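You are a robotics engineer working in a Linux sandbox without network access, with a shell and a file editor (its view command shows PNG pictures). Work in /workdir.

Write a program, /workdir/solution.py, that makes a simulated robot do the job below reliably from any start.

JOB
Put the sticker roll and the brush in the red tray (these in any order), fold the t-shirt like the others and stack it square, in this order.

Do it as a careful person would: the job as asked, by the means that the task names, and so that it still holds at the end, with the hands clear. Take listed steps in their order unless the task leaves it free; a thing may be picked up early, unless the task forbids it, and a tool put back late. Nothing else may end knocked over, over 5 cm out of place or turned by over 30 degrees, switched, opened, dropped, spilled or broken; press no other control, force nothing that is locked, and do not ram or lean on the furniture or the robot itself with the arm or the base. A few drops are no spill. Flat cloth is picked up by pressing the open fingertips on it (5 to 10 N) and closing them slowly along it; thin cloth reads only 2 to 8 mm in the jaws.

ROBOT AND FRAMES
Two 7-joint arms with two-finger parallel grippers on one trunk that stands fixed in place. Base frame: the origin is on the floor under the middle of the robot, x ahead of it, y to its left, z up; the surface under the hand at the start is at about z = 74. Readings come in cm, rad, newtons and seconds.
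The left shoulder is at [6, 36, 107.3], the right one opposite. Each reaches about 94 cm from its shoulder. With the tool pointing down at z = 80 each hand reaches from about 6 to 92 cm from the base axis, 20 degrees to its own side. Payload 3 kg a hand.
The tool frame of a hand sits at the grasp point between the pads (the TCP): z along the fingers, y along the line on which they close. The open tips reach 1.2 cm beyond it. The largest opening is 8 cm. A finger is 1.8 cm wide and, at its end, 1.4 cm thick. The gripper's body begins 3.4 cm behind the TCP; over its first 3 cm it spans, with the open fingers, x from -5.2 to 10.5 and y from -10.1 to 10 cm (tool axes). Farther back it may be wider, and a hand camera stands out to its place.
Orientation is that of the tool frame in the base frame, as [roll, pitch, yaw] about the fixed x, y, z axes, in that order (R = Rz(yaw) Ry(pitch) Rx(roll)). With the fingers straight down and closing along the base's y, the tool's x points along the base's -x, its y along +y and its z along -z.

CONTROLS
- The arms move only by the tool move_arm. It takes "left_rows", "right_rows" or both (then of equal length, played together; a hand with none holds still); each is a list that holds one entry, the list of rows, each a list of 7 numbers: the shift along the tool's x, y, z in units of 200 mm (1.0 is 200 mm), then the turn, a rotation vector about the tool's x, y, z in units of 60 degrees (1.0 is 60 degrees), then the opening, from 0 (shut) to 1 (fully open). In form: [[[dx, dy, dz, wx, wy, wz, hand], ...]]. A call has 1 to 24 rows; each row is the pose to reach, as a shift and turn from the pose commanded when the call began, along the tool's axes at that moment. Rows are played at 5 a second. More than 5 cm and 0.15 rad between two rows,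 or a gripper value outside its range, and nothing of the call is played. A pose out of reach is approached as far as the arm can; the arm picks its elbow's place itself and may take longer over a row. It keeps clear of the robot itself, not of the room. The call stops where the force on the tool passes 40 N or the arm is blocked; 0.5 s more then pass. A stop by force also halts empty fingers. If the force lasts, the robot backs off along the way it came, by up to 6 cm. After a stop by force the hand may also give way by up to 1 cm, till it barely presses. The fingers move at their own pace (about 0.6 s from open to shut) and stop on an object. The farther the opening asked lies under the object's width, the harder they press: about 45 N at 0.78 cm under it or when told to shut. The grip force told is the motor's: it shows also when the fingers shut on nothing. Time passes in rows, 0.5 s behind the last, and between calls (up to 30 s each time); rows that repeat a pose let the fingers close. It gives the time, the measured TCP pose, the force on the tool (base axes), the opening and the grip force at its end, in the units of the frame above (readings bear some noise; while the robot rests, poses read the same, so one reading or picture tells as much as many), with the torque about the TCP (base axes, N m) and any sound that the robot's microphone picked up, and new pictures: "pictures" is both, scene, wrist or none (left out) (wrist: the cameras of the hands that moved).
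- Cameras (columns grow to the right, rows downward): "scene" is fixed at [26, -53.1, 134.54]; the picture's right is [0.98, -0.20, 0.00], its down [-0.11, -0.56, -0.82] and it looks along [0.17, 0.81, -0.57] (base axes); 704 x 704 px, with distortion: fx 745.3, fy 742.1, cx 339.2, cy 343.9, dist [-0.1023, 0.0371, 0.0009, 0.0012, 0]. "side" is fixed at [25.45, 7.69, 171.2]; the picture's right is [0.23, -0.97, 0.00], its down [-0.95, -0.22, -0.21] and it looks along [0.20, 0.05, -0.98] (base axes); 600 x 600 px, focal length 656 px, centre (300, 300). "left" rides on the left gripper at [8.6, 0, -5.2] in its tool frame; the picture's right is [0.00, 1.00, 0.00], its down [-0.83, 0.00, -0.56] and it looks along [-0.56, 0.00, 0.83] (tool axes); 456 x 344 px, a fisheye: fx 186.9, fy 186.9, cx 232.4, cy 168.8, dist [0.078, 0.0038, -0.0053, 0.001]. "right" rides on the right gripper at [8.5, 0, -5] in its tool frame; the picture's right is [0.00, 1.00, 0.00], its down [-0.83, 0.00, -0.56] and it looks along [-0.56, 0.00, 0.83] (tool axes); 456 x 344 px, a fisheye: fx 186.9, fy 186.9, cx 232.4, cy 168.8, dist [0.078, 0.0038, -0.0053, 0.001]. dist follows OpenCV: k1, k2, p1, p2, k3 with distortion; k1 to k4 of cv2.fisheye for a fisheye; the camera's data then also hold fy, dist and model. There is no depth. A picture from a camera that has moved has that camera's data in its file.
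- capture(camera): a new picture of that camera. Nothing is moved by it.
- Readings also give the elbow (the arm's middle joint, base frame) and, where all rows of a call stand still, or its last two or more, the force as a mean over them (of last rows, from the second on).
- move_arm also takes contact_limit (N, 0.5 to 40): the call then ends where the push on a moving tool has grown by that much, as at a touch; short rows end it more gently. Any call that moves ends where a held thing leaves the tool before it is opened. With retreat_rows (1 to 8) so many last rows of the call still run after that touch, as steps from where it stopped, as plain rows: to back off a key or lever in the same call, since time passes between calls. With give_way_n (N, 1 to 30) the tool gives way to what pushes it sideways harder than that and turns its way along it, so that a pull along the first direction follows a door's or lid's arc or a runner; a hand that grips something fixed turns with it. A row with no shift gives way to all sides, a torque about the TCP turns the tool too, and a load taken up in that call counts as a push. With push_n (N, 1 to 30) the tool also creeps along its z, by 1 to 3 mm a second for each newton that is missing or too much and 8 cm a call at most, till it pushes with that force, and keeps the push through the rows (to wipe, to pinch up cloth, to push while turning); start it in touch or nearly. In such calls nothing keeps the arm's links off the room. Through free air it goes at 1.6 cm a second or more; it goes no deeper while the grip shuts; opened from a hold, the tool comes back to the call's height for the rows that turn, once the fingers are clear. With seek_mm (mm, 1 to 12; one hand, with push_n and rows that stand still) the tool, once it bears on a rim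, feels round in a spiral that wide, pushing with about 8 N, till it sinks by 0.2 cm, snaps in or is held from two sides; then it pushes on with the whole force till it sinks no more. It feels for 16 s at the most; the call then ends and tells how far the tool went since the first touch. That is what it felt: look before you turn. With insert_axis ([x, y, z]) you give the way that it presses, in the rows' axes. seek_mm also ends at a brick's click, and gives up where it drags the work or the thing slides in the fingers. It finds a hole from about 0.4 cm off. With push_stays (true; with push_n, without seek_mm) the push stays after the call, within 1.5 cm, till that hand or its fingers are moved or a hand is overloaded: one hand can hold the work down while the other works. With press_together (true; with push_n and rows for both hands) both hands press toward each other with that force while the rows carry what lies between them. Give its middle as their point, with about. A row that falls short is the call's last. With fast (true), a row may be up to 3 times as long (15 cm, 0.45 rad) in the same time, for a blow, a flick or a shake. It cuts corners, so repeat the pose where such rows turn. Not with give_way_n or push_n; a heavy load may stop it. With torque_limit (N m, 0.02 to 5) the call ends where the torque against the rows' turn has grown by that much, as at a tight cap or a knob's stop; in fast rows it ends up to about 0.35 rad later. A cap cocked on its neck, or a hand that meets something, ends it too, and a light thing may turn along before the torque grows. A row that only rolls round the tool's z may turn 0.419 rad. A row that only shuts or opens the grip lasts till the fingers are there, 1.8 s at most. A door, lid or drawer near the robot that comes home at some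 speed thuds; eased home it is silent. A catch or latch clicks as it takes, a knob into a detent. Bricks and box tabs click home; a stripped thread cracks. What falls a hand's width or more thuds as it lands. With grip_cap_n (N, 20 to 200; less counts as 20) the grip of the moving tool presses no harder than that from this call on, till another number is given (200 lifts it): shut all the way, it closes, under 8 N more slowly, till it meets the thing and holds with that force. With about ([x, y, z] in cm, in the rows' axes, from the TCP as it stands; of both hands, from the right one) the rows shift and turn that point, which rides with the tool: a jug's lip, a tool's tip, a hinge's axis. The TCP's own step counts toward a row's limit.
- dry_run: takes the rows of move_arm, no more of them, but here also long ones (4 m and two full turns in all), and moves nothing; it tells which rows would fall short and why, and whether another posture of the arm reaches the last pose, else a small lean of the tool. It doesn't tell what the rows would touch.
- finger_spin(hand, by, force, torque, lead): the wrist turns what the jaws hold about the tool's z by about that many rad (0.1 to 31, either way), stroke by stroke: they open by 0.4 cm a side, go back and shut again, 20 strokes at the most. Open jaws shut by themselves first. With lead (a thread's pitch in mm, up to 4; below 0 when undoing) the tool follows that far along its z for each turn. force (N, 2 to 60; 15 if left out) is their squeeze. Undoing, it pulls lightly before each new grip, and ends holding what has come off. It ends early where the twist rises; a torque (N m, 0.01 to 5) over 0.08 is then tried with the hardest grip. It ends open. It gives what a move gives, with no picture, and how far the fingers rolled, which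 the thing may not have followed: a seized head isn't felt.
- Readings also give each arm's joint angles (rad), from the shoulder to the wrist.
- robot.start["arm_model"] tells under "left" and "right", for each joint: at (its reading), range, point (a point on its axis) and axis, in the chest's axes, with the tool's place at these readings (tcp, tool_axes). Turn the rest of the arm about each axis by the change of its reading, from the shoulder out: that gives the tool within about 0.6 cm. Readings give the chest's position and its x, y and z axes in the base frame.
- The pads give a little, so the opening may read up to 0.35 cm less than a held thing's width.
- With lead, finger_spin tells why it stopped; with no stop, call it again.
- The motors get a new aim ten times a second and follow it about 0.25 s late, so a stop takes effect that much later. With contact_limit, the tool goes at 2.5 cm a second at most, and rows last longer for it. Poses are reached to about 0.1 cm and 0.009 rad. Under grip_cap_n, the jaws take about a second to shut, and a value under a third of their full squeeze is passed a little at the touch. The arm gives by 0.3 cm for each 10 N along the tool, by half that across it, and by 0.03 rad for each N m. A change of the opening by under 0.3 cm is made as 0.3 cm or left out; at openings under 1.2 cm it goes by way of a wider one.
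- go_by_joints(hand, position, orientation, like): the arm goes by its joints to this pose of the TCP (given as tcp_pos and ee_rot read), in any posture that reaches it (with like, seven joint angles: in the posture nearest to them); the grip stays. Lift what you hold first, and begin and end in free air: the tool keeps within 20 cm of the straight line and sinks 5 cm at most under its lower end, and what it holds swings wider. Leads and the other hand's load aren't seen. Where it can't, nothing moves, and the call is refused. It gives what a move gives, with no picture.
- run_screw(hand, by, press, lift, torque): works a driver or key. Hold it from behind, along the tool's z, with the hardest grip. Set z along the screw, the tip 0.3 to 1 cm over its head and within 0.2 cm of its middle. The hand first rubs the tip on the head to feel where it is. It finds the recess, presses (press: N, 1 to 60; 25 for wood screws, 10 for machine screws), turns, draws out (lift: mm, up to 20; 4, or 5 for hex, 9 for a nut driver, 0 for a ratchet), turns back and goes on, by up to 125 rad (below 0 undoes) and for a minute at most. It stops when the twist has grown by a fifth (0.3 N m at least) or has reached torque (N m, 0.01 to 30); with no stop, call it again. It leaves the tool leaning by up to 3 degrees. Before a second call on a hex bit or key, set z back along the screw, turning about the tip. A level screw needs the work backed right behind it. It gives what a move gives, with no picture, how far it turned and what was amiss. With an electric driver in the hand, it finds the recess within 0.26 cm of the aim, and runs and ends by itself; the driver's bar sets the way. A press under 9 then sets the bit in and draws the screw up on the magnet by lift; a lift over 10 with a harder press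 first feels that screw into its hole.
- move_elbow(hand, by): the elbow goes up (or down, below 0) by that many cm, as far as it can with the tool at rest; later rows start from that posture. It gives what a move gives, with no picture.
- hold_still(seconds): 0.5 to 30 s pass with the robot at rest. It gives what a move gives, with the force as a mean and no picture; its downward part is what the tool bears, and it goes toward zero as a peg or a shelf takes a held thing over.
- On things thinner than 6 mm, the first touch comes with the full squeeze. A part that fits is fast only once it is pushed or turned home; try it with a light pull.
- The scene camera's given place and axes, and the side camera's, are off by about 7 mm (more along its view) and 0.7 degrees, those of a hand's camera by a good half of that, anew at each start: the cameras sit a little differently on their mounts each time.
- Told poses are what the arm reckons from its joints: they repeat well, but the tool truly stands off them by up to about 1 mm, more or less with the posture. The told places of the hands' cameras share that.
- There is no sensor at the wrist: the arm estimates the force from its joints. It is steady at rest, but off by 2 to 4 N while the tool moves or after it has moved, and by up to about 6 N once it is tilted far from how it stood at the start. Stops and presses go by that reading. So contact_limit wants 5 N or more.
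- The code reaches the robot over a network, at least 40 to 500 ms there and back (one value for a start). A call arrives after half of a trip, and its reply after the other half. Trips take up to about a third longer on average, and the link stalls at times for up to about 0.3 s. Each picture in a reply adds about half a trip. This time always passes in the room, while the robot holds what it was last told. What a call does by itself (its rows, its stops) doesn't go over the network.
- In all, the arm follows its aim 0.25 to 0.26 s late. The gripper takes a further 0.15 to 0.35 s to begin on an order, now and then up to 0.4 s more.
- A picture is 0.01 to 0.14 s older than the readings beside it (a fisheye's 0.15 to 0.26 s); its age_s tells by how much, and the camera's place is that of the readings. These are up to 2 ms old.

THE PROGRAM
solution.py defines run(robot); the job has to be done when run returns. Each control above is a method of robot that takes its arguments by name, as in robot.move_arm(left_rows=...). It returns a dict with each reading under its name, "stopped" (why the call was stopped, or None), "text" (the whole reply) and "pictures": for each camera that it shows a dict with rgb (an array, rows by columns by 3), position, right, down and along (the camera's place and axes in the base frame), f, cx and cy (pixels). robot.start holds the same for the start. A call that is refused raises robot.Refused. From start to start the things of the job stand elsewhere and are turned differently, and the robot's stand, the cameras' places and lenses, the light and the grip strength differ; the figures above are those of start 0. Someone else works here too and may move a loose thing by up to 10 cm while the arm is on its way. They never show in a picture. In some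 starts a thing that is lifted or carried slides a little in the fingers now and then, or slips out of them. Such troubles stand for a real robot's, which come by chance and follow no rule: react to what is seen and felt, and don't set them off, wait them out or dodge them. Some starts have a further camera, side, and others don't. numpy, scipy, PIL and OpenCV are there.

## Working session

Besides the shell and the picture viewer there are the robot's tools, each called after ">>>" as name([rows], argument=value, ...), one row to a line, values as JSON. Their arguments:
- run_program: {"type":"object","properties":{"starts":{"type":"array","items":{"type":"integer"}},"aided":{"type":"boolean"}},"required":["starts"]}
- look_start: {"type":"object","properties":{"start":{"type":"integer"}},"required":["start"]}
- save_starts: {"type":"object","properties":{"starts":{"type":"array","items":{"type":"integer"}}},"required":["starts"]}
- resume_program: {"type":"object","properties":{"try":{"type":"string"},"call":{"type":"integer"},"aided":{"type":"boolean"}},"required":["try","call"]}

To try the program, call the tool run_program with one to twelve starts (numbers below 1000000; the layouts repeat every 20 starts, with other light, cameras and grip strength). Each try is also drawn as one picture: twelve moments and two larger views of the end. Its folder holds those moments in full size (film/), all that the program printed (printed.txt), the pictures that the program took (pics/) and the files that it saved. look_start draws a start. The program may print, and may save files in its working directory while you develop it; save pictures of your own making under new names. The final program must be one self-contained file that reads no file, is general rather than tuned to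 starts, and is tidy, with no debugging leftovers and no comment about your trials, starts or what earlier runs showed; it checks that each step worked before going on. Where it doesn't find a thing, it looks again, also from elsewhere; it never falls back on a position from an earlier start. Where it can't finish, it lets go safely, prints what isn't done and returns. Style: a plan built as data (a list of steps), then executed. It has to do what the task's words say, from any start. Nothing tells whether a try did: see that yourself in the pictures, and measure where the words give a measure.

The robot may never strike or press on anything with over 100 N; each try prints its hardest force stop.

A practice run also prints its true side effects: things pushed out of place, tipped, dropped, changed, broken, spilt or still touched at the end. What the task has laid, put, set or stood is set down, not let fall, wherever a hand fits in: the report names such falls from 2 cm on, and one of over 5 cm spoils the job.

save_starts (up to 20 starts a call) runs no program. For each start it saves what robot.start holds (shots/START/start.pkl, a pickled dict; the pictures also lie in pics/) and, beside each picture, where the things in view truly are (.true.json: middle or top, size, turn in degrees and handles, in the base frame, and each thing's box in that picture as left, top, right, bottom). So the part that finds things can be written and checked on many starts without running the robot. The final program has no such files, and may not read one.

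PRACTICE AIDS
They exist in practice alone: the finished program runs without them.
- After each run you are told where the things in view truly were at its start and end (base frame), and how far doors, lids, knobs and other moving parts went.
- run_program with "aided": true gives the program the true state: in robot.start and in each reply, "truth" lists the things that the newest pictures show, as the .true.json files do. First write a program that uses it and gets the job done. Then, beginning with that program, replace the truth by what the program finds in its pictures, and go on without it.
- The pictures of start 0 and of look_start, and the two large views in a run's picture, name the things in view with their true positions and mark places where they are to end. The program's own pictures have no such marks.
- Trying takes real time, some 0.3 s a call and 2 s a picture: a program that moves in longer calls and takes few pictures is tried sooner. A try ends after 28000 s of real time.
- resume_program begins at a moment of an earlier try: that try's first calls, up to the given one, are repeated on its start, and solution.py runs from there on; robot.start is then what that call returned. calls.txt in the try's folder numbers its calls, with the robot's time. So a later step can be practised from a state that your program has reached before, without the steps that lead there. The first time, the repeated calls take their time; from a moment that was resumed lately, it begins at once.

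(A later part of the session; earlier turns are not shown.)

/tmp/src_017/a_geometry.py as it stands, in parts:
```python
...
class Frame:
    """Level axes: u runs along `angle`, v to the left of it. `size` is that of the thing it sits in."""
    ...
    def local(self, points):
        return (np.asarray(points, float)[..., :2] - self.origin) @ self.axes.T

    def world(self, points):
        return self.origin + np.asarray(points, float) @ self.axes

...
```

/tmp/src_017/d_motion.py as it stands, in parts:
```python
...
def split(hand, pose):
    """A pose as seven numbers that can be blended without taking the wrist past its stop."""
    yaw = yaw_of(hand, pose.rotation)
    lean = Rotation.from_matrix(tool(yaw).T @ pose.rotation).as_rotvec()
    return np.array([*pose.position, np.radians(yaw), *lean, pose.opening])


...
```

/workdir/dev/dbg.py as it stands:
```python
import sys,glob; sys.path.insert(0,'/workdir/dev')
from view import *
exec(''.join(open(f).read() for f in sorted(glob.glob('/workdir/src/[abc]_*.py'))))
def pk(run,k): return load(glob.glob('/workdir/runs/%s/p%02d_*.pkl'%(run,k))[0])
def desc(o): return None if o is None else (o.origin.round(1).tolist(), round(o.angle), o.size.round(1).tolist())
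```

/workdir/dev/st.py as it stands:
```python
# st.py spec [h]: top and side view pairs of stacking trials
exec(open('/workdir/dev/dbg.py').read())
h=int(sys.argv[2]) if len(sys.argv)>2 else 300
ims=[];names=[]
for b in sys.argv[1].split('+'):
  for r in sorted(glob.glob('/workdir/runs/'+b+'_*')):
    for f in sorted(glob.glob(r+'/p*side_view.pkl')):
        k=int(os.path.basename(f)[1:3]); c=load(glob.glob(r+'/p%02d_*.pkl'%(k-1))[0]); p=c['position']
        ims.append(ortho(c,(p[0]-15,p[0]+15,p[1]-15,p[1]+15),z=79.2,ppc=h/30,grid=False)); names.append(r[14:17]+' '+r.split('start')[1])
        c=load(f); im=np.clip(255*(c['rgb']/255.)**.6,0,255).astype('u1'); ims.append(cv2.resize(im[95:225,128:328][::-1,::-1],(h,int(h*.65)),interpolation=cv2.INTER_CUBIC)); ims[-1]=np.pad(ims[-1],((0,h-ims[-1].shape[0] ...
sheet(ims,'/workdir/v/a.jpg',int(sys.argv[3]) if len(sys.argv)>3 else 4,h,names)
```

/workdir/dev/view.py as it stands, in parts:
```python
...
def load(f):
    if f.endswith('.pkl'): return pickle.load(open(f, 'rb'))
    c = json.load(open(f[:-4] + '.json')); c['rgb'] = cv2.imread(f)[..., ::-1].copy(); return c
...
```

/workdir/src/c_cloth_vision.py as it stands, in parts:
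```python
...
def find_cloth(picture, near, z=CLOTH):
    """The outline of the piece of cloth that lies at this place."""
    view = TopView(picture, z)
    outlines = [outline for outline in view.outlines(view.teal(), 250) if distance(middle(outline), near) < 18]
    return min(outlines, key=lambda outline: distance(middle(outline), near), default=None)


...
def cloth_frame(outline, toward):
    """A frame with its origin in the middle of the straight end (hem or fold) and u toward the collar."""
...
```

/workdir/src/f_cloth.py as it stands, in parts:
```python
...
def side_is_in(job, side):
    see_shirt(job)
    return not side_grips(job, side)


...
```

>>> run_program(starts=[160,162,164,166,167,168,169,170,173,174,177,178])

```text
start 160: the program ran to its end; ended at 334 s after 176 calls; force stops 0; side effects: none; picture: runs/024_start160/film.png
truly, at the start (base frame, cm): sticker roll middle [52.0, 18.7, 75.5], turned 73.0 degrees; red tray top [38.0, 28.0, 74.4], turned 90.0 degrees; brush middle [54.4, 41.1, 75.2], turned -155.0 degrees; teal t-shirt middle [55.9, -8.0, 74.2], its own corners (two of the hem, then the upper outer ends) [[29.9, -26.2, 74.2], [29.9, 10.2, 74.3], [68.6, 19.5, 74.3], [68.6, -35.5, 74.3]], the middle of its top edge [78.3, -8.0, 74.2], 100% lying open; red tray middle [38.0, 28.0, 75.5], turned -90.0 degrees; box lid middle [86.0, 44.0, 84.2], turned -86.0 degrees; shoe box middle [86.0, 44.0, 79.8], turned -86.0 degrees
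truly, at the end (base frame, cm): sticker roll middle [38.1, 32.1, 75.9], turned 54.0 degrees; red tray top [38.0, 28.0, 74.4], turned 90.0 degrees; brush middle [38.1, 24.8, 75.6], turned -180.0 degrees; teal t-shirt middle [42.2, -48.2, 79.2], its own corners (two of the hem, then the upper outer ends) [[54.4, -43.8, 78.6], [54.0, -53.7, 78.2], [44.4, -42.9, 79.6], [44.8, -53.7, 79.7]], the middle of its top edge [53.5, -48.4, 78.4], 28% lying open; folded teal t-shirt middle [40.6, -47.8, 77.1], turned -91.0 degrees; red tray middle [38.0, 28.0, 75.5], turned -90.0 degrees; box lid middle [86.0, 44.0, 84.2], turned -86.0 degrees
2.0 8 4 1.4 13; 0.23/0.47 0.36/0.39 reach 0 [49.7 21. ]; 0.39/0.60 aside -1.2; alved -1 [24.6 21.7]; 0.62/0.73 ce_up 175 [24.6 21.7]; ed_up 3 [24.1 22. ]; 0.48 cr 47 cr 9 end [-5.1 -0.2] -0.9 [0.9 0.3] [1.4 0.8]; Done

start 162: the program ran to its end; ended at 312 s after 157 calls; force stops 0; side effects: none; picture: runs/024_start162/film.png
truly, at the start (base frame, cm): sticker roll middle [59.9, 9.0, 75.5], turned 88.0 degrees; red tray top [43.0, 13.0, 74.4], turned 90.0 degrees; brush middle [64.0, 18.9, 75.2], turned 26.0 degrees; teal t-shirt middle [60.9, -23.0, 74.2], its own corners (two of the hem, then the upper outer ends) [[34.9, -41.2, 74.2], [34.9, -4.8, 74.3], [73.6, 4.5, 74.3], [73.6, -50.5, 74.3]], the middle of its top edge [83.3, -23.0, 74.2], 100% lying open; red tray middle [43.0, 13.0, 75.5], turned -90.0 degrees; box lid middle [91.0, 29.0, 84.2], turned -86.0 degrees; shoe box middle [91.0, 29.0, 79.8], turned -86.0 degrees
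truly, at the end (base frame, cm): sticker roll middle [42.8, 9.7, 75.9], turned 69.0 degrees; red tray top [43.0, 13.0, 74.4], turned 90.0 degrees; brush middle [43.2, 15.6, 75.6], turned 0.0 degrees; teal t-shirt middle [51.2, -64.9, 79.1], its own corners (two of the hem, then the upper outer ends) [[64.1, -63.4, 79.0], [62.9, -72.1, 79.1], [53.6, -59.4, 79.5], [51.8, -72.4, 79.1]], the middle of its top edge [63.2, -64.0, 79.5], 28% lying open; red tray middle [43.0, 13.0, 75.5], turned -90.0 degrees; folded teal t-shirt middle [51.3, -65.6, 77.1], turned -97.0 degrees; folded teal t-shirt middle [52.7, -66.0, 75.0], turned -100.0 degrees; box lid middle [91.0, 29.0, 84.2], turned -86.0 degrees
3.2 7 3.5 2.4 13; 0.24/0.35 0.42/0.46 reach 1 [49.8 20.8]; 0.68/0.68 aside -0.1; alved 3 [24.7 21.3]; 0.77/0.84 ce_up 183 [25.2 20.7]; ed_up -9 [24.6 21. ]; 0.35 cr 33 cr 7 end [-5.6  1.6] 5.0 [1.4 1.4] [ 0.9 -0.3]; Done

start 164: the program ran to its end; ended at 379 s after 210 calls; force stops 0; side effects: none; picture: runs/024_start164/film.png
truly, at the start (base frame, cm): sticker roll middle [56.6, 7.9, 75.5], turned 106.0 degrees; red tray top [43.0, 13.0, 74.4], turned 90.0 degrees; brush middle [59.9, 25.4, 75.2], turned 149.0 degrees; teal t-shirt middle [60.9, -23.0, 74.2], its own corners (two of the hem, then the upper outer ends) [[34.9, -41.2, 74.2], [34.9, -4.8, 74.3], [73.6, 4.5, 74.3], [73.6, -50.4, 74.3]], the middle of its top edge [83.3, -23.0, 74.2], 100% lying open; red tray middle [43.0, 13.0, 75.5], turned -90.0 degrees; box lid middle [91.0, 29.0, 84.2], turned -86.0 degrees
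truly, at the end (base frame, cm): sticker roll middle [43.0, 15.9, 75.9], turned 101.0 degrees; red tray top [43.0, 13.0, 74.4], turned 90.0 degrees; brush middle [43.0, 9.8, 75.6], turned -180.0 degrees; teal t-shirt middle [52.4, -66.5, 79.1], its own corners (two of the hem, then the upper outer ends) [[63.2, -59.4, 77.6], [66.1, -66.8, 79.4], [53.5, -60.8, 79.7], [55.4, -73.0, 79.1]], the middle of its top edge [63.0, -62.9, 79.8], 28% lying open; red tray middle [43.0, 13.0, 75.5], turned -90.0 degrees; folded teal t-shirt middle [51.7, -66.5, 77.1], turned -69.0 degrees; folded teal t-shirt middle [53.6, -65.1, 75.0], turned -71.0 degrees; box lid middle [91.0, 29.0, 84.2], turned -86.0 degrees
2.0 5.8 3 1.5 15; 0.42/0.40 0.42/0.40 reach 1 [49.9 20.7]; 0.34/0.44 aside 0.4; alved -1 [24.7 21.1]; 0.70/0.80 ce_up 180 [24.3 20.7]; ed_up 25 [23.9 20.9]; 0.44 cr 26 cr 18 Trying to smooth it: 18 square cm of the top are still creased
cr 21 Trying to smooth it: 21 square cm of the top are still creased
cr 22 Trying to smooth it: 22 square cm of the top are still creased
end [-5.8  1. ] -4.3 [0.9 0.4] [0.8 1. ]; Not done: smooth it

start 166: the program ran to its end; ended at 357 s after 180 calls; force stops 0; side effects: none; picture: runs/024_start166/film.png
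truly, at the start (base frame, cm): sticker roll middle [53.6, 15.4, 75.5], turned 80.0 degrees; red tray top [38.0, 28.0, 74.4], turned 90.0 degrees; brush middle [62.7, 35.1, 75.2], turned -139.0 degrees; teal t-shirt middle [55.9, -8.0, 74.2], its own corners (two of the hem, then the upper outer ends) [[29.9, -26.2, 74.2], [29.9, 10.2, 74.3], [68.6, 19.5, 74.3], [68.6, -35.4, 74.3]], the middle of its top edge [78.3, -8.0, 74.2], 100% lying open; red tray middle [38.0, 28.0, 75.5], turned -90.0 degrees; folded teal t-shirt middle [44.1, -44.3, 77.1], turned -89.0 degrees; folded teal t-shirt middle [45.0, -43.9, 75.0], turned -91.0 degrees; box lid middle [86.0, 44.0, 84.2], turned -86.0 degrees
truly, at the end (base frame, cm): sticker roll middle [37.9, 31.9, 75.9], turned 60.0 degrees; red tray top [38.0, 28.0, 74.4], turned 90.0 degrees; brush middle [38.1, 25.1, 76.1], turned -180.0 degrees; teal t-shirt middle [43.4, -44.5, 79.1], its own corners (two of the hem, then the upper outer ends) [[55.0, -39.7, 78.3], [55.6, -48.9, 78.2], [47.9, -40.1, 79.5], [45.9, -50.2, 79.1]], the middle of its top edge [55.3, -43.8, 78.3], 27% lying open; folded teal t-shirt middle [42.2, -44.3, 77.1], turned -89.0 degrees; folded teal t-shirt middle [45.0, -43.9, 75.0], turned -91.0 degrees; red tray middle [38.0, 28.0, 75.5], turned -90.0 degrees; box lid middle [86.0, 44.0, 84.2], turned -86.0 degrees
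3.2 8 4 1.4 15; SHORT 33.5 stopped in row 4 (left hand): the held thing left the tool; the commanded pose is now the measured one reach [('l', [61.0, 34.0, 82.0], [38.0, 25.0, 82.0])]
Trying to put the brush in the tray: the arm was stopped (stopped in row 4 (left hand): the held thing left the tool; the commanded pose is now the measured one)
0.35/0.35 0.38/0.40 reach 1 [49.7 21. ]; 0.47/0.65 aside -0.1; alved 2 [24.1 21.4]; 0.72/0.72 ce_up -176 [25.3 21. ]; ed_up -1 [25.1 21.2]; 0.50 cr 46 cr 9 end [-5.2 -0.1] 1.0 [0.8 0.4] [1.2 0.3]; Done

start 167: the program ran to its end; ended at 316 s after 167 calls; force stops 0; side effects: none; picture: runs/024_start167/film.png
truly, at the start (base frame, cm): sticker roll middle [60.4, 18.7, 75.5], turned -51.0 degrees; red tray top [38.0, 23.0, 74.4], turned 90.0 degrees; brush middle [65.0, 30.4, 75.2], turned 111.0 degrees; teal t-shirt middle [55.9, -13.0, 74.2], its own corners (two of the hem, then the upper outer ends) [[29.9, -31.2, 74.2], [29.9, 5.2, 74.3], [68.6, 14.5, 74.3], [68.6, -40.4, 74.3]], the middle of its top edge [78.3, -13.0, 74.2], 100% lying open; red tray middle [38.0, 23.0, 75.5], turned -90.0 degrees; box lid middle [86.0, 39.0, 84.2], turned -86.0 degrees; shoe box middle [86.0, 39.0, 79.8], turned -86.0 degrees
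truly, at the end (base frame, cm): sticker roll middle [38.1, 20.6, 75.9], turned -71.0 degrees; red tray top [38.0, 23.0, 74.4], turned 90.0 degrees; brush middle [38.3, 26.2, 75.6], turned 180.0 degrees; teal t-shirt middle [51.4, -56.5, 79.1], its own corners (two of the hem, then the upper outer ends) [[61.2, -47.7, 78.9], [65.1, -55.5, 79.3], [50.9, -50.5, 79.7], [55.3, -60.9, 79.1]], the middle of its top edge [60.8, -50.4, 79.2], 29% lying open; red tray middle [38.0, 23.0, 75.5], turned -90.0 degrees; folded teal t-shirt middle [51.6, -56.3, 77.1], turned -64.0 degrees; folded teal t-shirt middle [52.9, -55.3, 75.0], turned -66.0 degrees; box lid middle [86.0, 39.0, 84.2], turned -86.0 degrees
2.0 7 3.5 2.4 13; 0.34/0.36 0.43/0.39 reach 1 [49.9 20.6]; 0.26/0.46 aside 0.5; alved 0 [24.8 21.7]; 0.72/0.82 ce_up 182 [24.4 21.7]; ed_up 29 [24.3 21.6]; 0.48 cr 56 cr 15 end [-6.6  0.4] 3.8 [0.3 1. ] [1.2 0.3]; Done

start 168: the program ran to its end; ended at 323 s after 168 calls; force stops 0; side effects: none; picture: runs/024_start168/film.png
truly, at the start (base frame, cm): sticker roll middle [64.2, 16.9, 75.5], turned 45.0 degrees; red tray top [43.0, 18.0, 74.4], turned 90.0 degrees; brush middle [65.8, 30.5, 75.2], turned -131.0 degrees; teal t-shirt middle [60.9, -18.0, 74.2], its own corners (two of the hem, then the upper outer ends) [[34.9, -36.2, 74.2], [34.9, 0.2, 74.3], [73.6, 9.5, 74.3], [73.6, -45.5, 74.3]], the middle of its top edge [83.3, -18.0, 74.2], 100% lying open; red tray middle [43.0, 18.0, 75.5], turned -90.0 degrees; box lid middle [91.0, 34.0, 84.2], turned -86.0 degrees
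truly, at the end (base frame, cm): sticker roll middle [43.0, 22.0, 75.9], turned 25.0 degrees; red tray top [43.0, 18.0, 74.4], turned 90.0 degrees; brush middle [43.0, 14.8, 75.6], turned 180.0 degrees; teal t-shirt middle [53.3, -58.4, 79.1], its own corners (two of the hem, then the upper outer ends) [[65.1, -54.4, 77.6], [65.6, -62.3, 78.0], [54.9, -53.0, 79.5], [55.3, -65.6, 79.1]], the middle of its top edge [65.1, -57.4, 78.9], 27% lying open; red tray middle [43.0, 18.0, 75.5], turned -90.0 degrees; folded teal t-shirt middle [51.7, -58.3, 77.1], turned -88.0 degrees; folded teal t-shirt middle [54.2, -57.7, 75.0], turned -89.0 degrees; box lid middle [91.0, 34.0, 84.2], turned -86.0 degrees
3.2 5.8 3 1.5 13; 0.42/0.46 0.34/0.38 reach 0 [49.9 20.7]; 0.46/0.57 aside -1.0; alved -1 [25.3 22. ]; 0.71/0.65 ce_up 175 [24.4 21. ]; ed_up 6 [23.9 21.2]; 0.50 cr 36 cr 12 end [-5.2  1.1] -1.5 [ 1.  -0.1] [1.1 0.3]; Done

start 169: the program ran to its end; ended at 349 s after 165 calls; force stops 0; side effects: none; picture: runs/024_start169/film.png
truly, at the start (base frame, cm): sticker roll middle [36.0, 33.6, 75.5], turned 97.0 degrees; red tray top [33.0, 18.0, 74.4], turned 90.0 degrees; brush middle [55.9, 21.9, 75.2], turned 162.0 degrees; teal t-shirt middle [50.9, -18.0, 74.2], its own corners (two of the hem, then the upper outer ends) [[24.9, -36.2, 74.2], [24.9, 0.2, 74.3], [63.6, 9.5, 74.3], [63.6, -45.4, 74.3]], the middle of its top edge [73.3, -18.0, 74.2], 100% lying open; red tray middle [33.0, 18.0, 75.5], turned -90.0 degrees; box lid middle [81.0, 34.0, 84.2], turned -86.0 degrees
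truly, at the end (base frame, cm): sticker roll middle [33.0, 20.6, 75.9], turned 76.0 degrees; red tray top [33.0, 18.0, 74.4], turned 90.0 degrees; brush middle [33.1, 14.8, 75.6], turned -180.0 degrees; teal t-shirt middle [37.0, -58.9, 79.1], its own corners (two of the hem, then the upper outer ends) [[49.4, -53.5, 77.2], [49.5, -62.4, 77.5], [38.5, -53.7, 79.4], [37.6, -66.6, 79.1]], the middle of its top edge [48.7, -56.9, 79.4], 28% lying open; red tray middle [33.0, 18.0, 75.5], turned -90.0 degrees; folded teal t-shirt middle [34.9, -58.3, 77.1], turned -83.0 degrees; folded teal t-shirt middle [38.8, -56.9, 75.0], turned -85.0 degrees; box lid middle [81.0, 34.0, 84.2], turned -86.0 degrees; shoe box middle [81.0, 34.0, 79.8], turned -86.0 degrees
2.0 8 4 1.4 15; 0.30/0.30 0.17/0.44 reach 1 [49.6 21.4]; 0.40/0.44 aside -0.1; alved 1 [25.2 21.9]; 0.78/0.72 ce_up 179 [24.6 21. ]; ed_up 12 [24.3 21.3]; 0.34 cr 36 cr 13 end [-6.   0.6] -3.1 [ 1.  -0.2] [2.2 1.1]; Done

start 170: the program ran to its end; ended at 351 s after 167 calls; force stops 0; side effects: none; picture: runs/024_start170/film.png
truly, at the start (base frame, cm): sticker roll middle [42.2, 23.0, 75.5], turned 29.0 degrees; red tray top [48.8, 38.5, 74.4], turned 79.0 degrees; brush middle [63.7, 34.6, 75.2], turned 157.0 degrees; teal t-shirt middle [60.9, -8.0, 74.2], its own corners (two of the hem, then the upper outer ends) [[34.9, -26.2, 74.2], [34.9, 10.2, 74.3], [73.6, 19.5, 74.3], [73.6, -35.5, 74.3]], the middle of its top edge [83.3, -8.0, 74.2], 100% lying open; red tray middle [48.8, 38.5, 75.5], turned -101.0 degrees
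truly, at the end (base frame, cm): sticker roll middle [49.5, 41.9, 75.9], turned -2.0 degrees; red tray top [48.8, 38.5, 74.4], turned 79.0 degrees; brush middle [48.4, 35.5, 75.6], turned 169.0 degrees; teal t-shirt middle [56.3, -50.1, 79.1], its own corners (two of the hem, then the upper outer ends) [[69.2, -44.7, 78.9], [68.3, -54.3, 79.2], [59.9, -45.5, 79.6], [59.4, -55.4, 79.1]], the middle of its top edge [67.8, -49.0, 78.8], 29% lying open; folded teal t-shirt middle [56.6, -49.9, 77.1], turned -90.0 degrees; red tray middle [48.8, 38.5, 75.5], turned -101.0 degrees; folded teal t-shirt middle [57.9, -49.6, 75.0], turned -92.0 degrees
3.2 7 3.5 2.4 15; 0.29/0.29 0.19/0.35 reach 1 [49.4 20.9]; 0.42/0.38 aside 0.2; alved 2 [25.  21.6]; 0.61/0.70 ce_up 184 [24.9 21.3]; ed_up -3 [23.9 21.2]; 0.42 cr 60 cr 14 end [-6.   0.3] 0.5 [0.9 1. ] [0.9 0.8]; Done

start 173: the program ran to its end; ended at 386 s after 186 calls; force stops 0; side effects: none; picture: runs/024_start173/film.png
truly, at the start (base frame, cm): sticker roll middle [49.3, 17.8, 75.5], turned 119.0 degrees; red tray top [33.0, 23.0, 74.4], turned 90.0 degrees; brush middle [49.6, 35.6, 75.2], turned 87.0 degrees; teal t-shirt middle [50.9, -13.0, 74.2], its own corners (two of the hem, then the upper outer ends) [[24.9, -31.2, 74.2], [24.9, 5.2, 74.3], [63.6, 14.5, 74.3], [63.6, -40.4, 74.3]], the middle of its top edge [73.3, -13.0, 74.2], 100% lying open; red tray middle [33.0, 23.0, 75.5], turned -90.0 degrees; box lid middle [81.0, 39.0, 84.2], turned -86.0 degrees
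truly, at the end (base frame, cm): sticker roll middle [33.1, 25.9, 75.9], turned 99.0 degrees; red tray top [33.0, 23.0, 74.4], turned 90.0 degrees; brush middle [33.1, 19.9, 76.1], turned -180.0 degrees; teal t-shirt middle [46.1, -55.7, 79.0], its own corners (two of the hem, then the upper outer ends) [[57.8, -48.7, 77.0], [60.7, -57.8, 76.6], [45.7, -49.3, 79.5], [49.0, -61.5, 79.1]], the middle of its top edge [56.4, -52.6, 79.3], 28% lying open; red tray middle [33.0, 23.0, 75.5], turned -90.0 degrees; folded teal t-shirt middle [45.1, -56.8, 77.1], turned -81.0 degrees; folded teal t-shirt middle [47.2, -55.5, 75.0], turned -83.0 degrees; box lid middle [81.0, 39.0, 84.2], turned -86.0 degrees; shoe box middle [81.0, 39.0, 79.8], turned -86.0 degrees
2.0 5.8 3 1.5 13; SHORT 36.3 stopped in row 5 (left hand): the held thing left the tool; the commanded pose is now the measured one reach [('l', [48.0, 34.0, 82.0], [33.0, 20.0, 82.0])]
Trying to put the brush in the tray: the arm was stopped (stopped in row 5 (left hand): the held thing left the tool; the commanded pose is now the measured one)
touch 75.6; 0.22/0.47 0.40/0.40 reach 0 [49.7 21.3]; 0.43/0.68 aside -1.5; alved 0 [25.  22.5]; 0.72/0.72 ce_up 178 [24.2 21.5]; ed_up 10 [23.9 21.9]; 0.43 cr 35 cr 17 end [-6.1  0.7] 6.4 [1.5 1.9] [ 0.7 -0.4]; Done

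start 174: the program ran to its end; ended at 360 s after 168 calls; force stops 0; side effects: none; picture: runs/024_start174/film.png
truly, at the start (base frame, cm): sticker roll middle [62.6, 15.5, 75.5], turned -146.0 degrees; red tray top [36.5, 17.7, 74.4], turned 2.0 degrees; brush middle [52.8, 9.6, 75.2], turned 4.0 degrees; teal t-shirt middle [50.9, -23.0, 74.2], its own corners (two of the hem, then the upper outer ends) [[24.9, -41.2, 74.2], [24.9, -4.8, 74.3], [63.6, 4.5, 74.3], [63.6, -50.4, 74.3]], the middle of its top edge [73.3, -23.0, 74.2], 100% lying open; red tray middle [36.5, 17.7, 75.5], turned -178.0 degrees; box lid middle [81.0, 29.0, 84.2], turned -86.0 degrees; shoe box middle [81.0, 29.0, 79.8], turned -86.0 degrees
truly, at the end (base frame, cm): sticker roll middle [39.4, 17.8, 75.9], turned -144.0 degrees; red tray top [36.5, 17.7, 74.4], turned 2.0 degrees; brush middle [33.6, 17.4, 75.6], turned -89.0 degrees; teal t-shirt middle [43.9, -64.1, 79.2], its own corners (two of the hem, then the upper outer ends) [[55.9, -61.8, 77.1], [55.7, -70.9, 77.3], [46.2, -59.0, 79.6], [46.9, -71.3, 79.6]], the middle of its top edge [54.4, -64.4, 79.5], 26% lying open; red tray middle [36.5, 17.7, 75.5], turned -178.0 degrees; box lid middle [81.0, 29.0, 84.2], turned -86.0 degrees; folded teal t-shirt middle [42.2, -64.0, 77.1], turned -94.0 degrees; folded teal t-shirt middle [45.3, -64.2, 75.0], turned -96.0 degrees; shoe box middle [81.0, 29.0, 79.8], turned -86.0 degrees
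3.2 8 4 1.4 13; 0.45/0.40 0.39/0.39 reach -1 [49.7 20.5]; 0.60/0.70 aside -0.4; alved 1 [24.8 20.5]; 0.77/0.85 ce_up 182 [22.2 20.2]; ed_up -7 [23.4 20.4]; 0.60 cr 71 cr 13 end [-5.5  1.2] -1.7 [-0.1  0.1] [ 1.6 -0. ]; Done

start 177: the program ran to its end; ended at 362 s after 161 calls; force stops 0; side effects: none; picture: runs/024_start177/film.png
truly, at the start (base frame, cm): sticker roll middle [60.1, 15.3, 75.5], turned 63.0 degrees; red tray top [43.0, 23.0, 74.4], turned 90.0 degrees; brush middle [62.5, 25.3, 75.2], turned 26.0 degrees; teal t-shirt middle [60.9, -13.0, 74.2], its own corners (two of the hem, then the upper outer ends) [[34.9, -31.2, 74.2], [34.9, 5.2, 74.3], [73.6, 14.5, 74.3], [73.6, -40.5, 74.3]], the middle of its top edge [83.3, -13.0, 74.2], 100% lying open; red tray middle [43.0, 23.0, 75.5], turned -90.0 degrees; box lid middle [91.0, 39.0, 84.2], turned -86.0 degrees
truly, at the end (base frame, cm): sticker roll middle [43.1, 20.1, 75.9], turned 43.0 degrees; red tray top [43.0, 23.0, 74.4], turned 90.0 degrees; brush middle [43.1, 26.0, 75.6], turned 0.0 degrees; teal t-shirt middle [56.5, -57.1, 79.1], its own corners (two of the hem, then the upper outer ends) [[65.4, -47.1, 78.6], [70.8, -58.3, 77.8], [55.0, -50.2, 79.6], [62.0, -61.1, 79.2]], the middle of its top edge [68.2, -54.7, 78.9], 28% lying open; red tray middle [43.0, 23.0, 75.5], turned -90.0 degrees; folded teal t-shirt middle [55.7, -56.3, 77.1], turned -67.0 degrees; folded teal t-shirt middle [57.5, -55.1, 75.0], turned -68.0 degrees
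2.0 7 3.5 2.4 15; 0.34/0.43 0.32/0.36 reach 0 [50.  20.9]; 0.40/0.63 aside -1.1; alved -1 [25.  21.6]; 0.68/0.67 ce_up 178 [25.1 20.9]; ed_up 28 [24.8 21.1]; 0.41 cr 18 cr 10 end [-5.8 -1.7] -7.2 [0.9 0.2] [1.2 1.7]; Done

start 178: the program ran to its end; ended at 337 s after 171 calls; force stops 0; side effects: none; picture: runs/024_start178/film.png
truly, at the start (base frame, cm): sticker roll middle [58.7, 12.9, 75.5], turned -162.0 degrees; red tray top [43.0, 13.0, 74.4], turned 90.0 degrees; brush middle [56.7, 21.5, 75.2], turned -14.0 degrees; teal t-shirt middle [60.9, -23.0, 74.2], its own corners (two of the hem, then the upper outer ends) [[34.9, -41.2, 74.2], [34.9, -4.8, 74.3], [73.6, 4.5, 74.3], [73.6, -50.4, 74.3]], the middle of its top edge [83.3, -23.0, 74.2], 100% lying open; red tray middle [43.0, 13.0, 75.5], turned -90.0 degrees
truly, at the end (base frame, cm): sticker roll middle [42.8, 10.4, 75.9], turned 177.0 degrees; red tray top [43.0, 13.0, 74.4], turned 90.0 degrees; brush middle [42.9, 15.9, 76.1], turned 0.0 degrees; teal t-shirt middle [51.4, -63.0, 79.1], its own corners (two of the hem, then the upper outer ends) [[64.3, -61.9, 78.0], [63.3, -69.5, 78.5], [53.8, -57.7, 79.5], [50.2, -71.1, 79.0]], the middle of its top edge [63.5, -63.5, 79.1], 27% lying open; red tray middle [43.0, 13.0, 75.5], turned -90.0 degrees; folded teal t-shirt middle [50.8, -62.9, 77.1], turned -98.0 degrees; folded teal t-shirt middle [52.7, -63.5, 75.0], turned -100.0 degrees; box lid middle [91.0, 29.0, 84.2], turned -86.0 degrees
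3.2 5.8 3 1.5 15; SHORT 31.3 stopped in row 6 (left hand): the held thing left the tool; the commanded pose is now the measured one reach [('l', [51.0, 19.0, 82.0], [43.0, 16.0, 82.0])]
Trying to put the brush in the tray: the arm was stopped (stopped in row 6 (left hand): the held thing left the tool; the commanded pose is now the measured one)
0.35/0.32 0.38/0.38 reach 1 [49.8 20.8]; 0.64/0.67 aside 0.4; alved 3 [24.7 21.6]; 0.70/0.84 ce_up 186 [25.2 20.7]; ed_up -10 [24.5 21. ]; 0.35 cr 27 cr 4 end [-5.4  1.5] 0.2 [1.  0.4] [ 0.8 -0.3]; Done
```

```bash
cd /workdir; rm -rf /tmp/src_024; cp -r src /tmp/src_024; python3 dev/st.py 024 250 6
```

```text
(no output)
```

View /workdir/v/a.jpg

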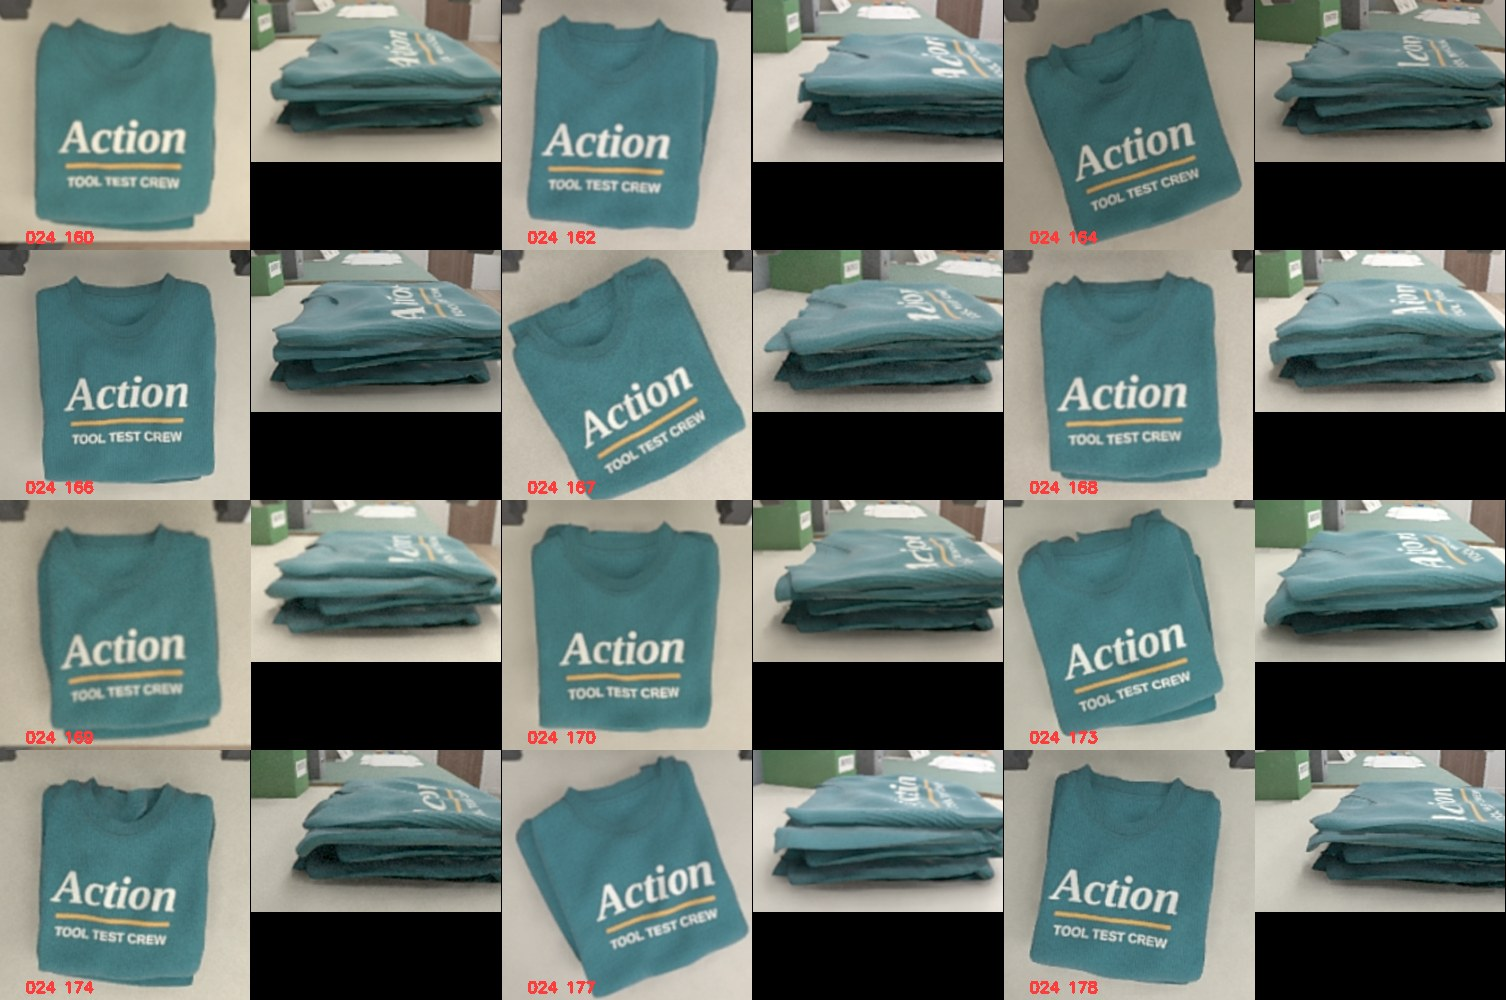

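```bash
cd /workdir; python3 dev/show.py 024:162,173,177,169,164 1 230 is_halved#-1:16,is_face_up#-1:19,is_lined_up#1:20,is_lined_up#-1:20,is_stacked#-1:16,smooth#0:16
```

```text
(no output)
```

View /workdir/v/a.jpg

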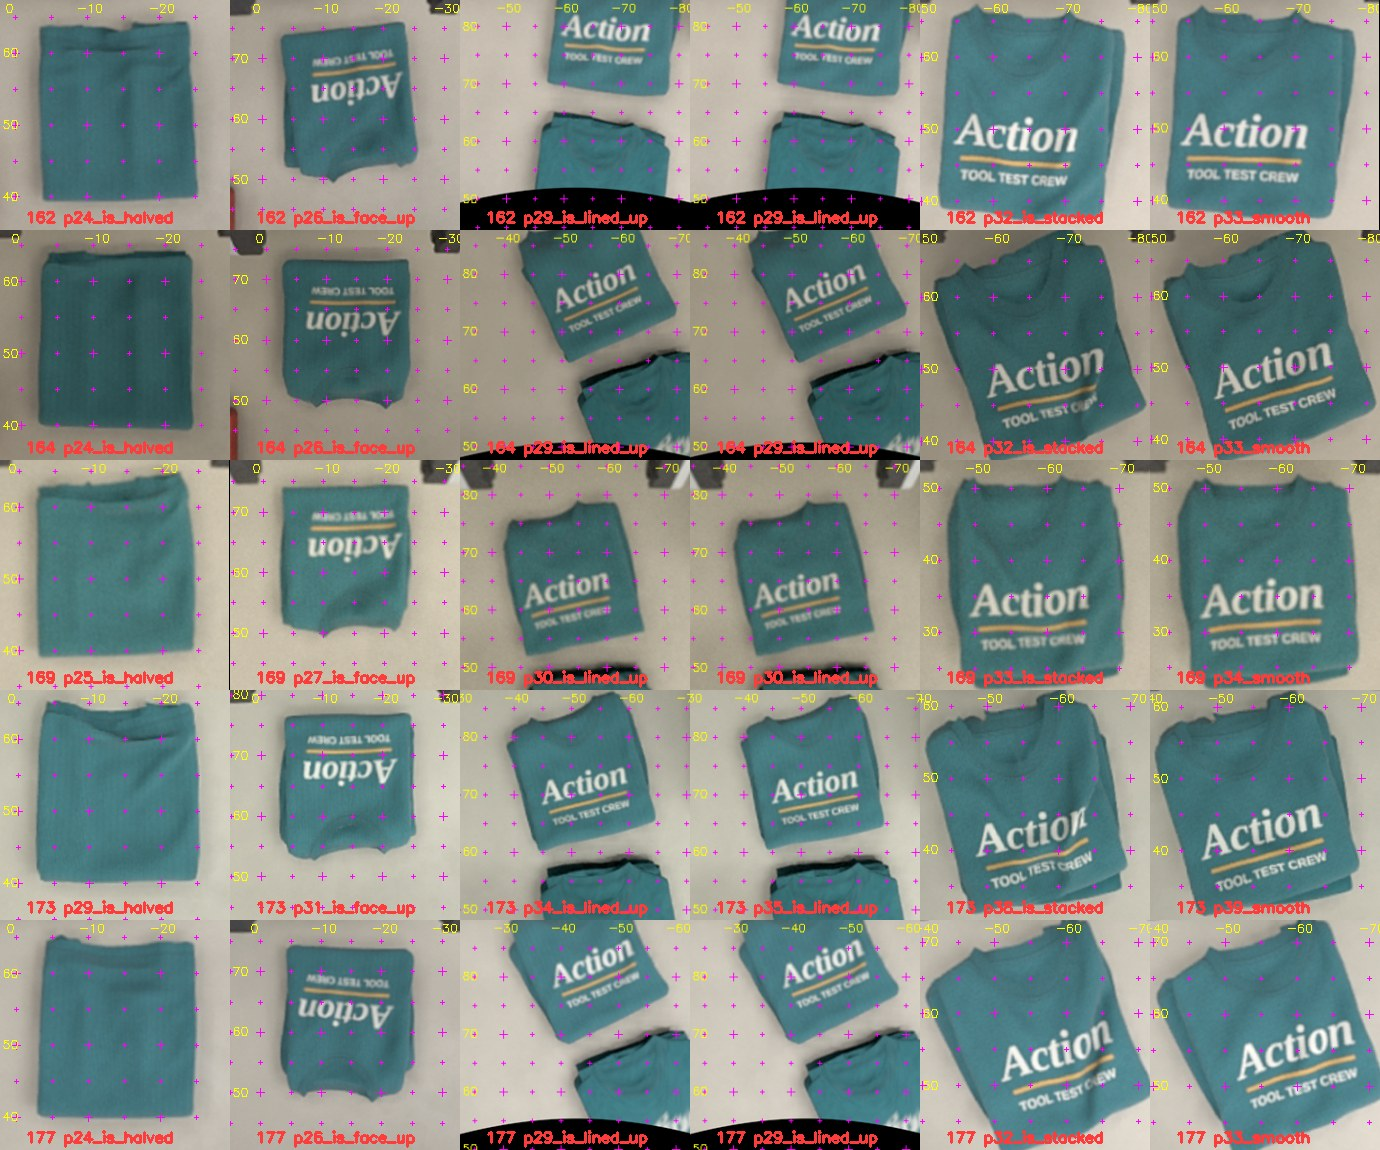

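```bash
cd /workdir; cat > dev/lines.py <<'E'
exec(open('/workdir/dev/dbg.py').read())
US=(2,10,20,30,38,43)
rows={}
for b in sys.argv[1].split('+'):
  for r in sorted(glob.glob('/workdir/runs/'+b+'_*')):
    s=int(r.split('start')[1]); fs=sorted(glob.glob(r+'/p*side_is_in.pkl'))
    c=load(fs[1]); o=find_cloth(c,np.array(c['position'][:2])); f=cloth_frame(o,0); u,v=f.local(o).T
    m=(u>3)&(u<26)&(v<-5); k=np.polyfit(u[m],v[m],1); g=Frame(f.world([0,k[1]+18.2]),f.angle+np.degrees(k[0])); u,v=g.local(o).T
    left=np.array([v[abs(u-x)<.7].max() for x in US])
    c=load(fs[-1]); o=find_cloth(c,np.array(c['position'][:2])); u,v=g.local(o).T
    l2=np.array([v[abs(u-x)<.7].max() for x in US]); r2=np.array([v[abs(u-x)<.7].min() for x in US])
    drag=s%20 in (1,2,3,4,5,8,9,12,14,15,16,18)
    rows.setdefault((b,drag),[]).append(np.r_[left,l2-r2])
    if len(sys.argv)>2: print(s,'D' if drag else '-',round(g.angle,1),left.round(1),(l2-r2).round(1))
for k,v in rows.items(): v=np.array(v); print(k,'left',v.mean(0)[:6].round(1),v.std(0)[:6].round(1),'width',v.mean(0)[6:].round(1),v.std(0)[6:].round(1))
E
python3 dev/lines.py 024 v; python3 dev/lines.py 017+016
```

```text
160 - -0.0 [10.1 10.3 10.5 10.6 10.5 10.5] [20.7 21.  21.2 21.  20.7 20.3]
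162 D 1.5 [11.6 11.9 11.8 11.5 11.1 10.8] [20.5 21.2 21.  20.7 20.2 19.5]
164 D -0.0 [10.6 11.1 11.3 11.3 11.3 11.1] [20.  20.8 20.8 20.5 20.2 20. ]
166 - -0.0 [ 9.8 10.1 10.5 10.7 10.8 10.8] [20.3 21.2 21.2 20.8 20.8 20.5]
167 - 0.3 [ 8.7  9.7 10.5 10.9 10.9 10.7] [19.3 21.  21.8 21.5 21.  20.3]
168 D -0.2 [11.2 11.6 11.6 11.5 11.4 11.1] [20.3 20.8 20.8 20.7 20.3 19.8]
169 D -0.2 [10.2 11.1 11.5 11.5 11.4 11.1] [21.  21.7 21.3 20.5 19.5 18.7]
170 - -0.0 [10.  10.1 10.5 10.5 10.1 11. ] [20.7 21.  21.2 20.8 20.5 20.8]
173 - 0.3 [10.  10.6 10.7 10.7 10.5 10.3] [21.  21.5 21.3 20.8 20.2 19.7]
174 D 0.9 [11.9 12.  11.8 11.7 11.4 11. ] [20.5 20.5 20.5 20.3 20.  19.7]
177 - -0.1 [10.3 10.4 10.5  9.8  9.   8.5] [20.8 20.8 20.8 20.3 19.5 18.7]
178 D 1.5 [11.6 11.8 11.8 11.5 11.3 11. ] [20.5 21.  21.  20.3 19.7 18.9]
('024', False) left [ 9.8 10.2 10.5 10.5 10.3 10.3] [0.5 0.3 0.1 0.4 0.6 0.8] width [20.5 21.1 21.3 20.9 20.4 20.1] [0.5 0.2 0.3 0.3 0.5 0.7]
('024', True) left [11.2 11.6 11.6 11.5 11.3 11. ] [0.6 0.4 0.2 0.1 0.1 0.1] width [20.5 21.  20.9 20.5 20.  19.4] [0.3 0.4 0.2 0.1 0.3 0.5]Traceback (most recent call last):
  File "/workdir/dev/lines.py", line 7, in <module>
    c=load(fs[1]); o=find_cloth(c,np.array(c['position'][:2])); f=cloth_frame(o,0); u,v=f.local(o).T
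           ~~^^^
IndexError: list index out of range
```

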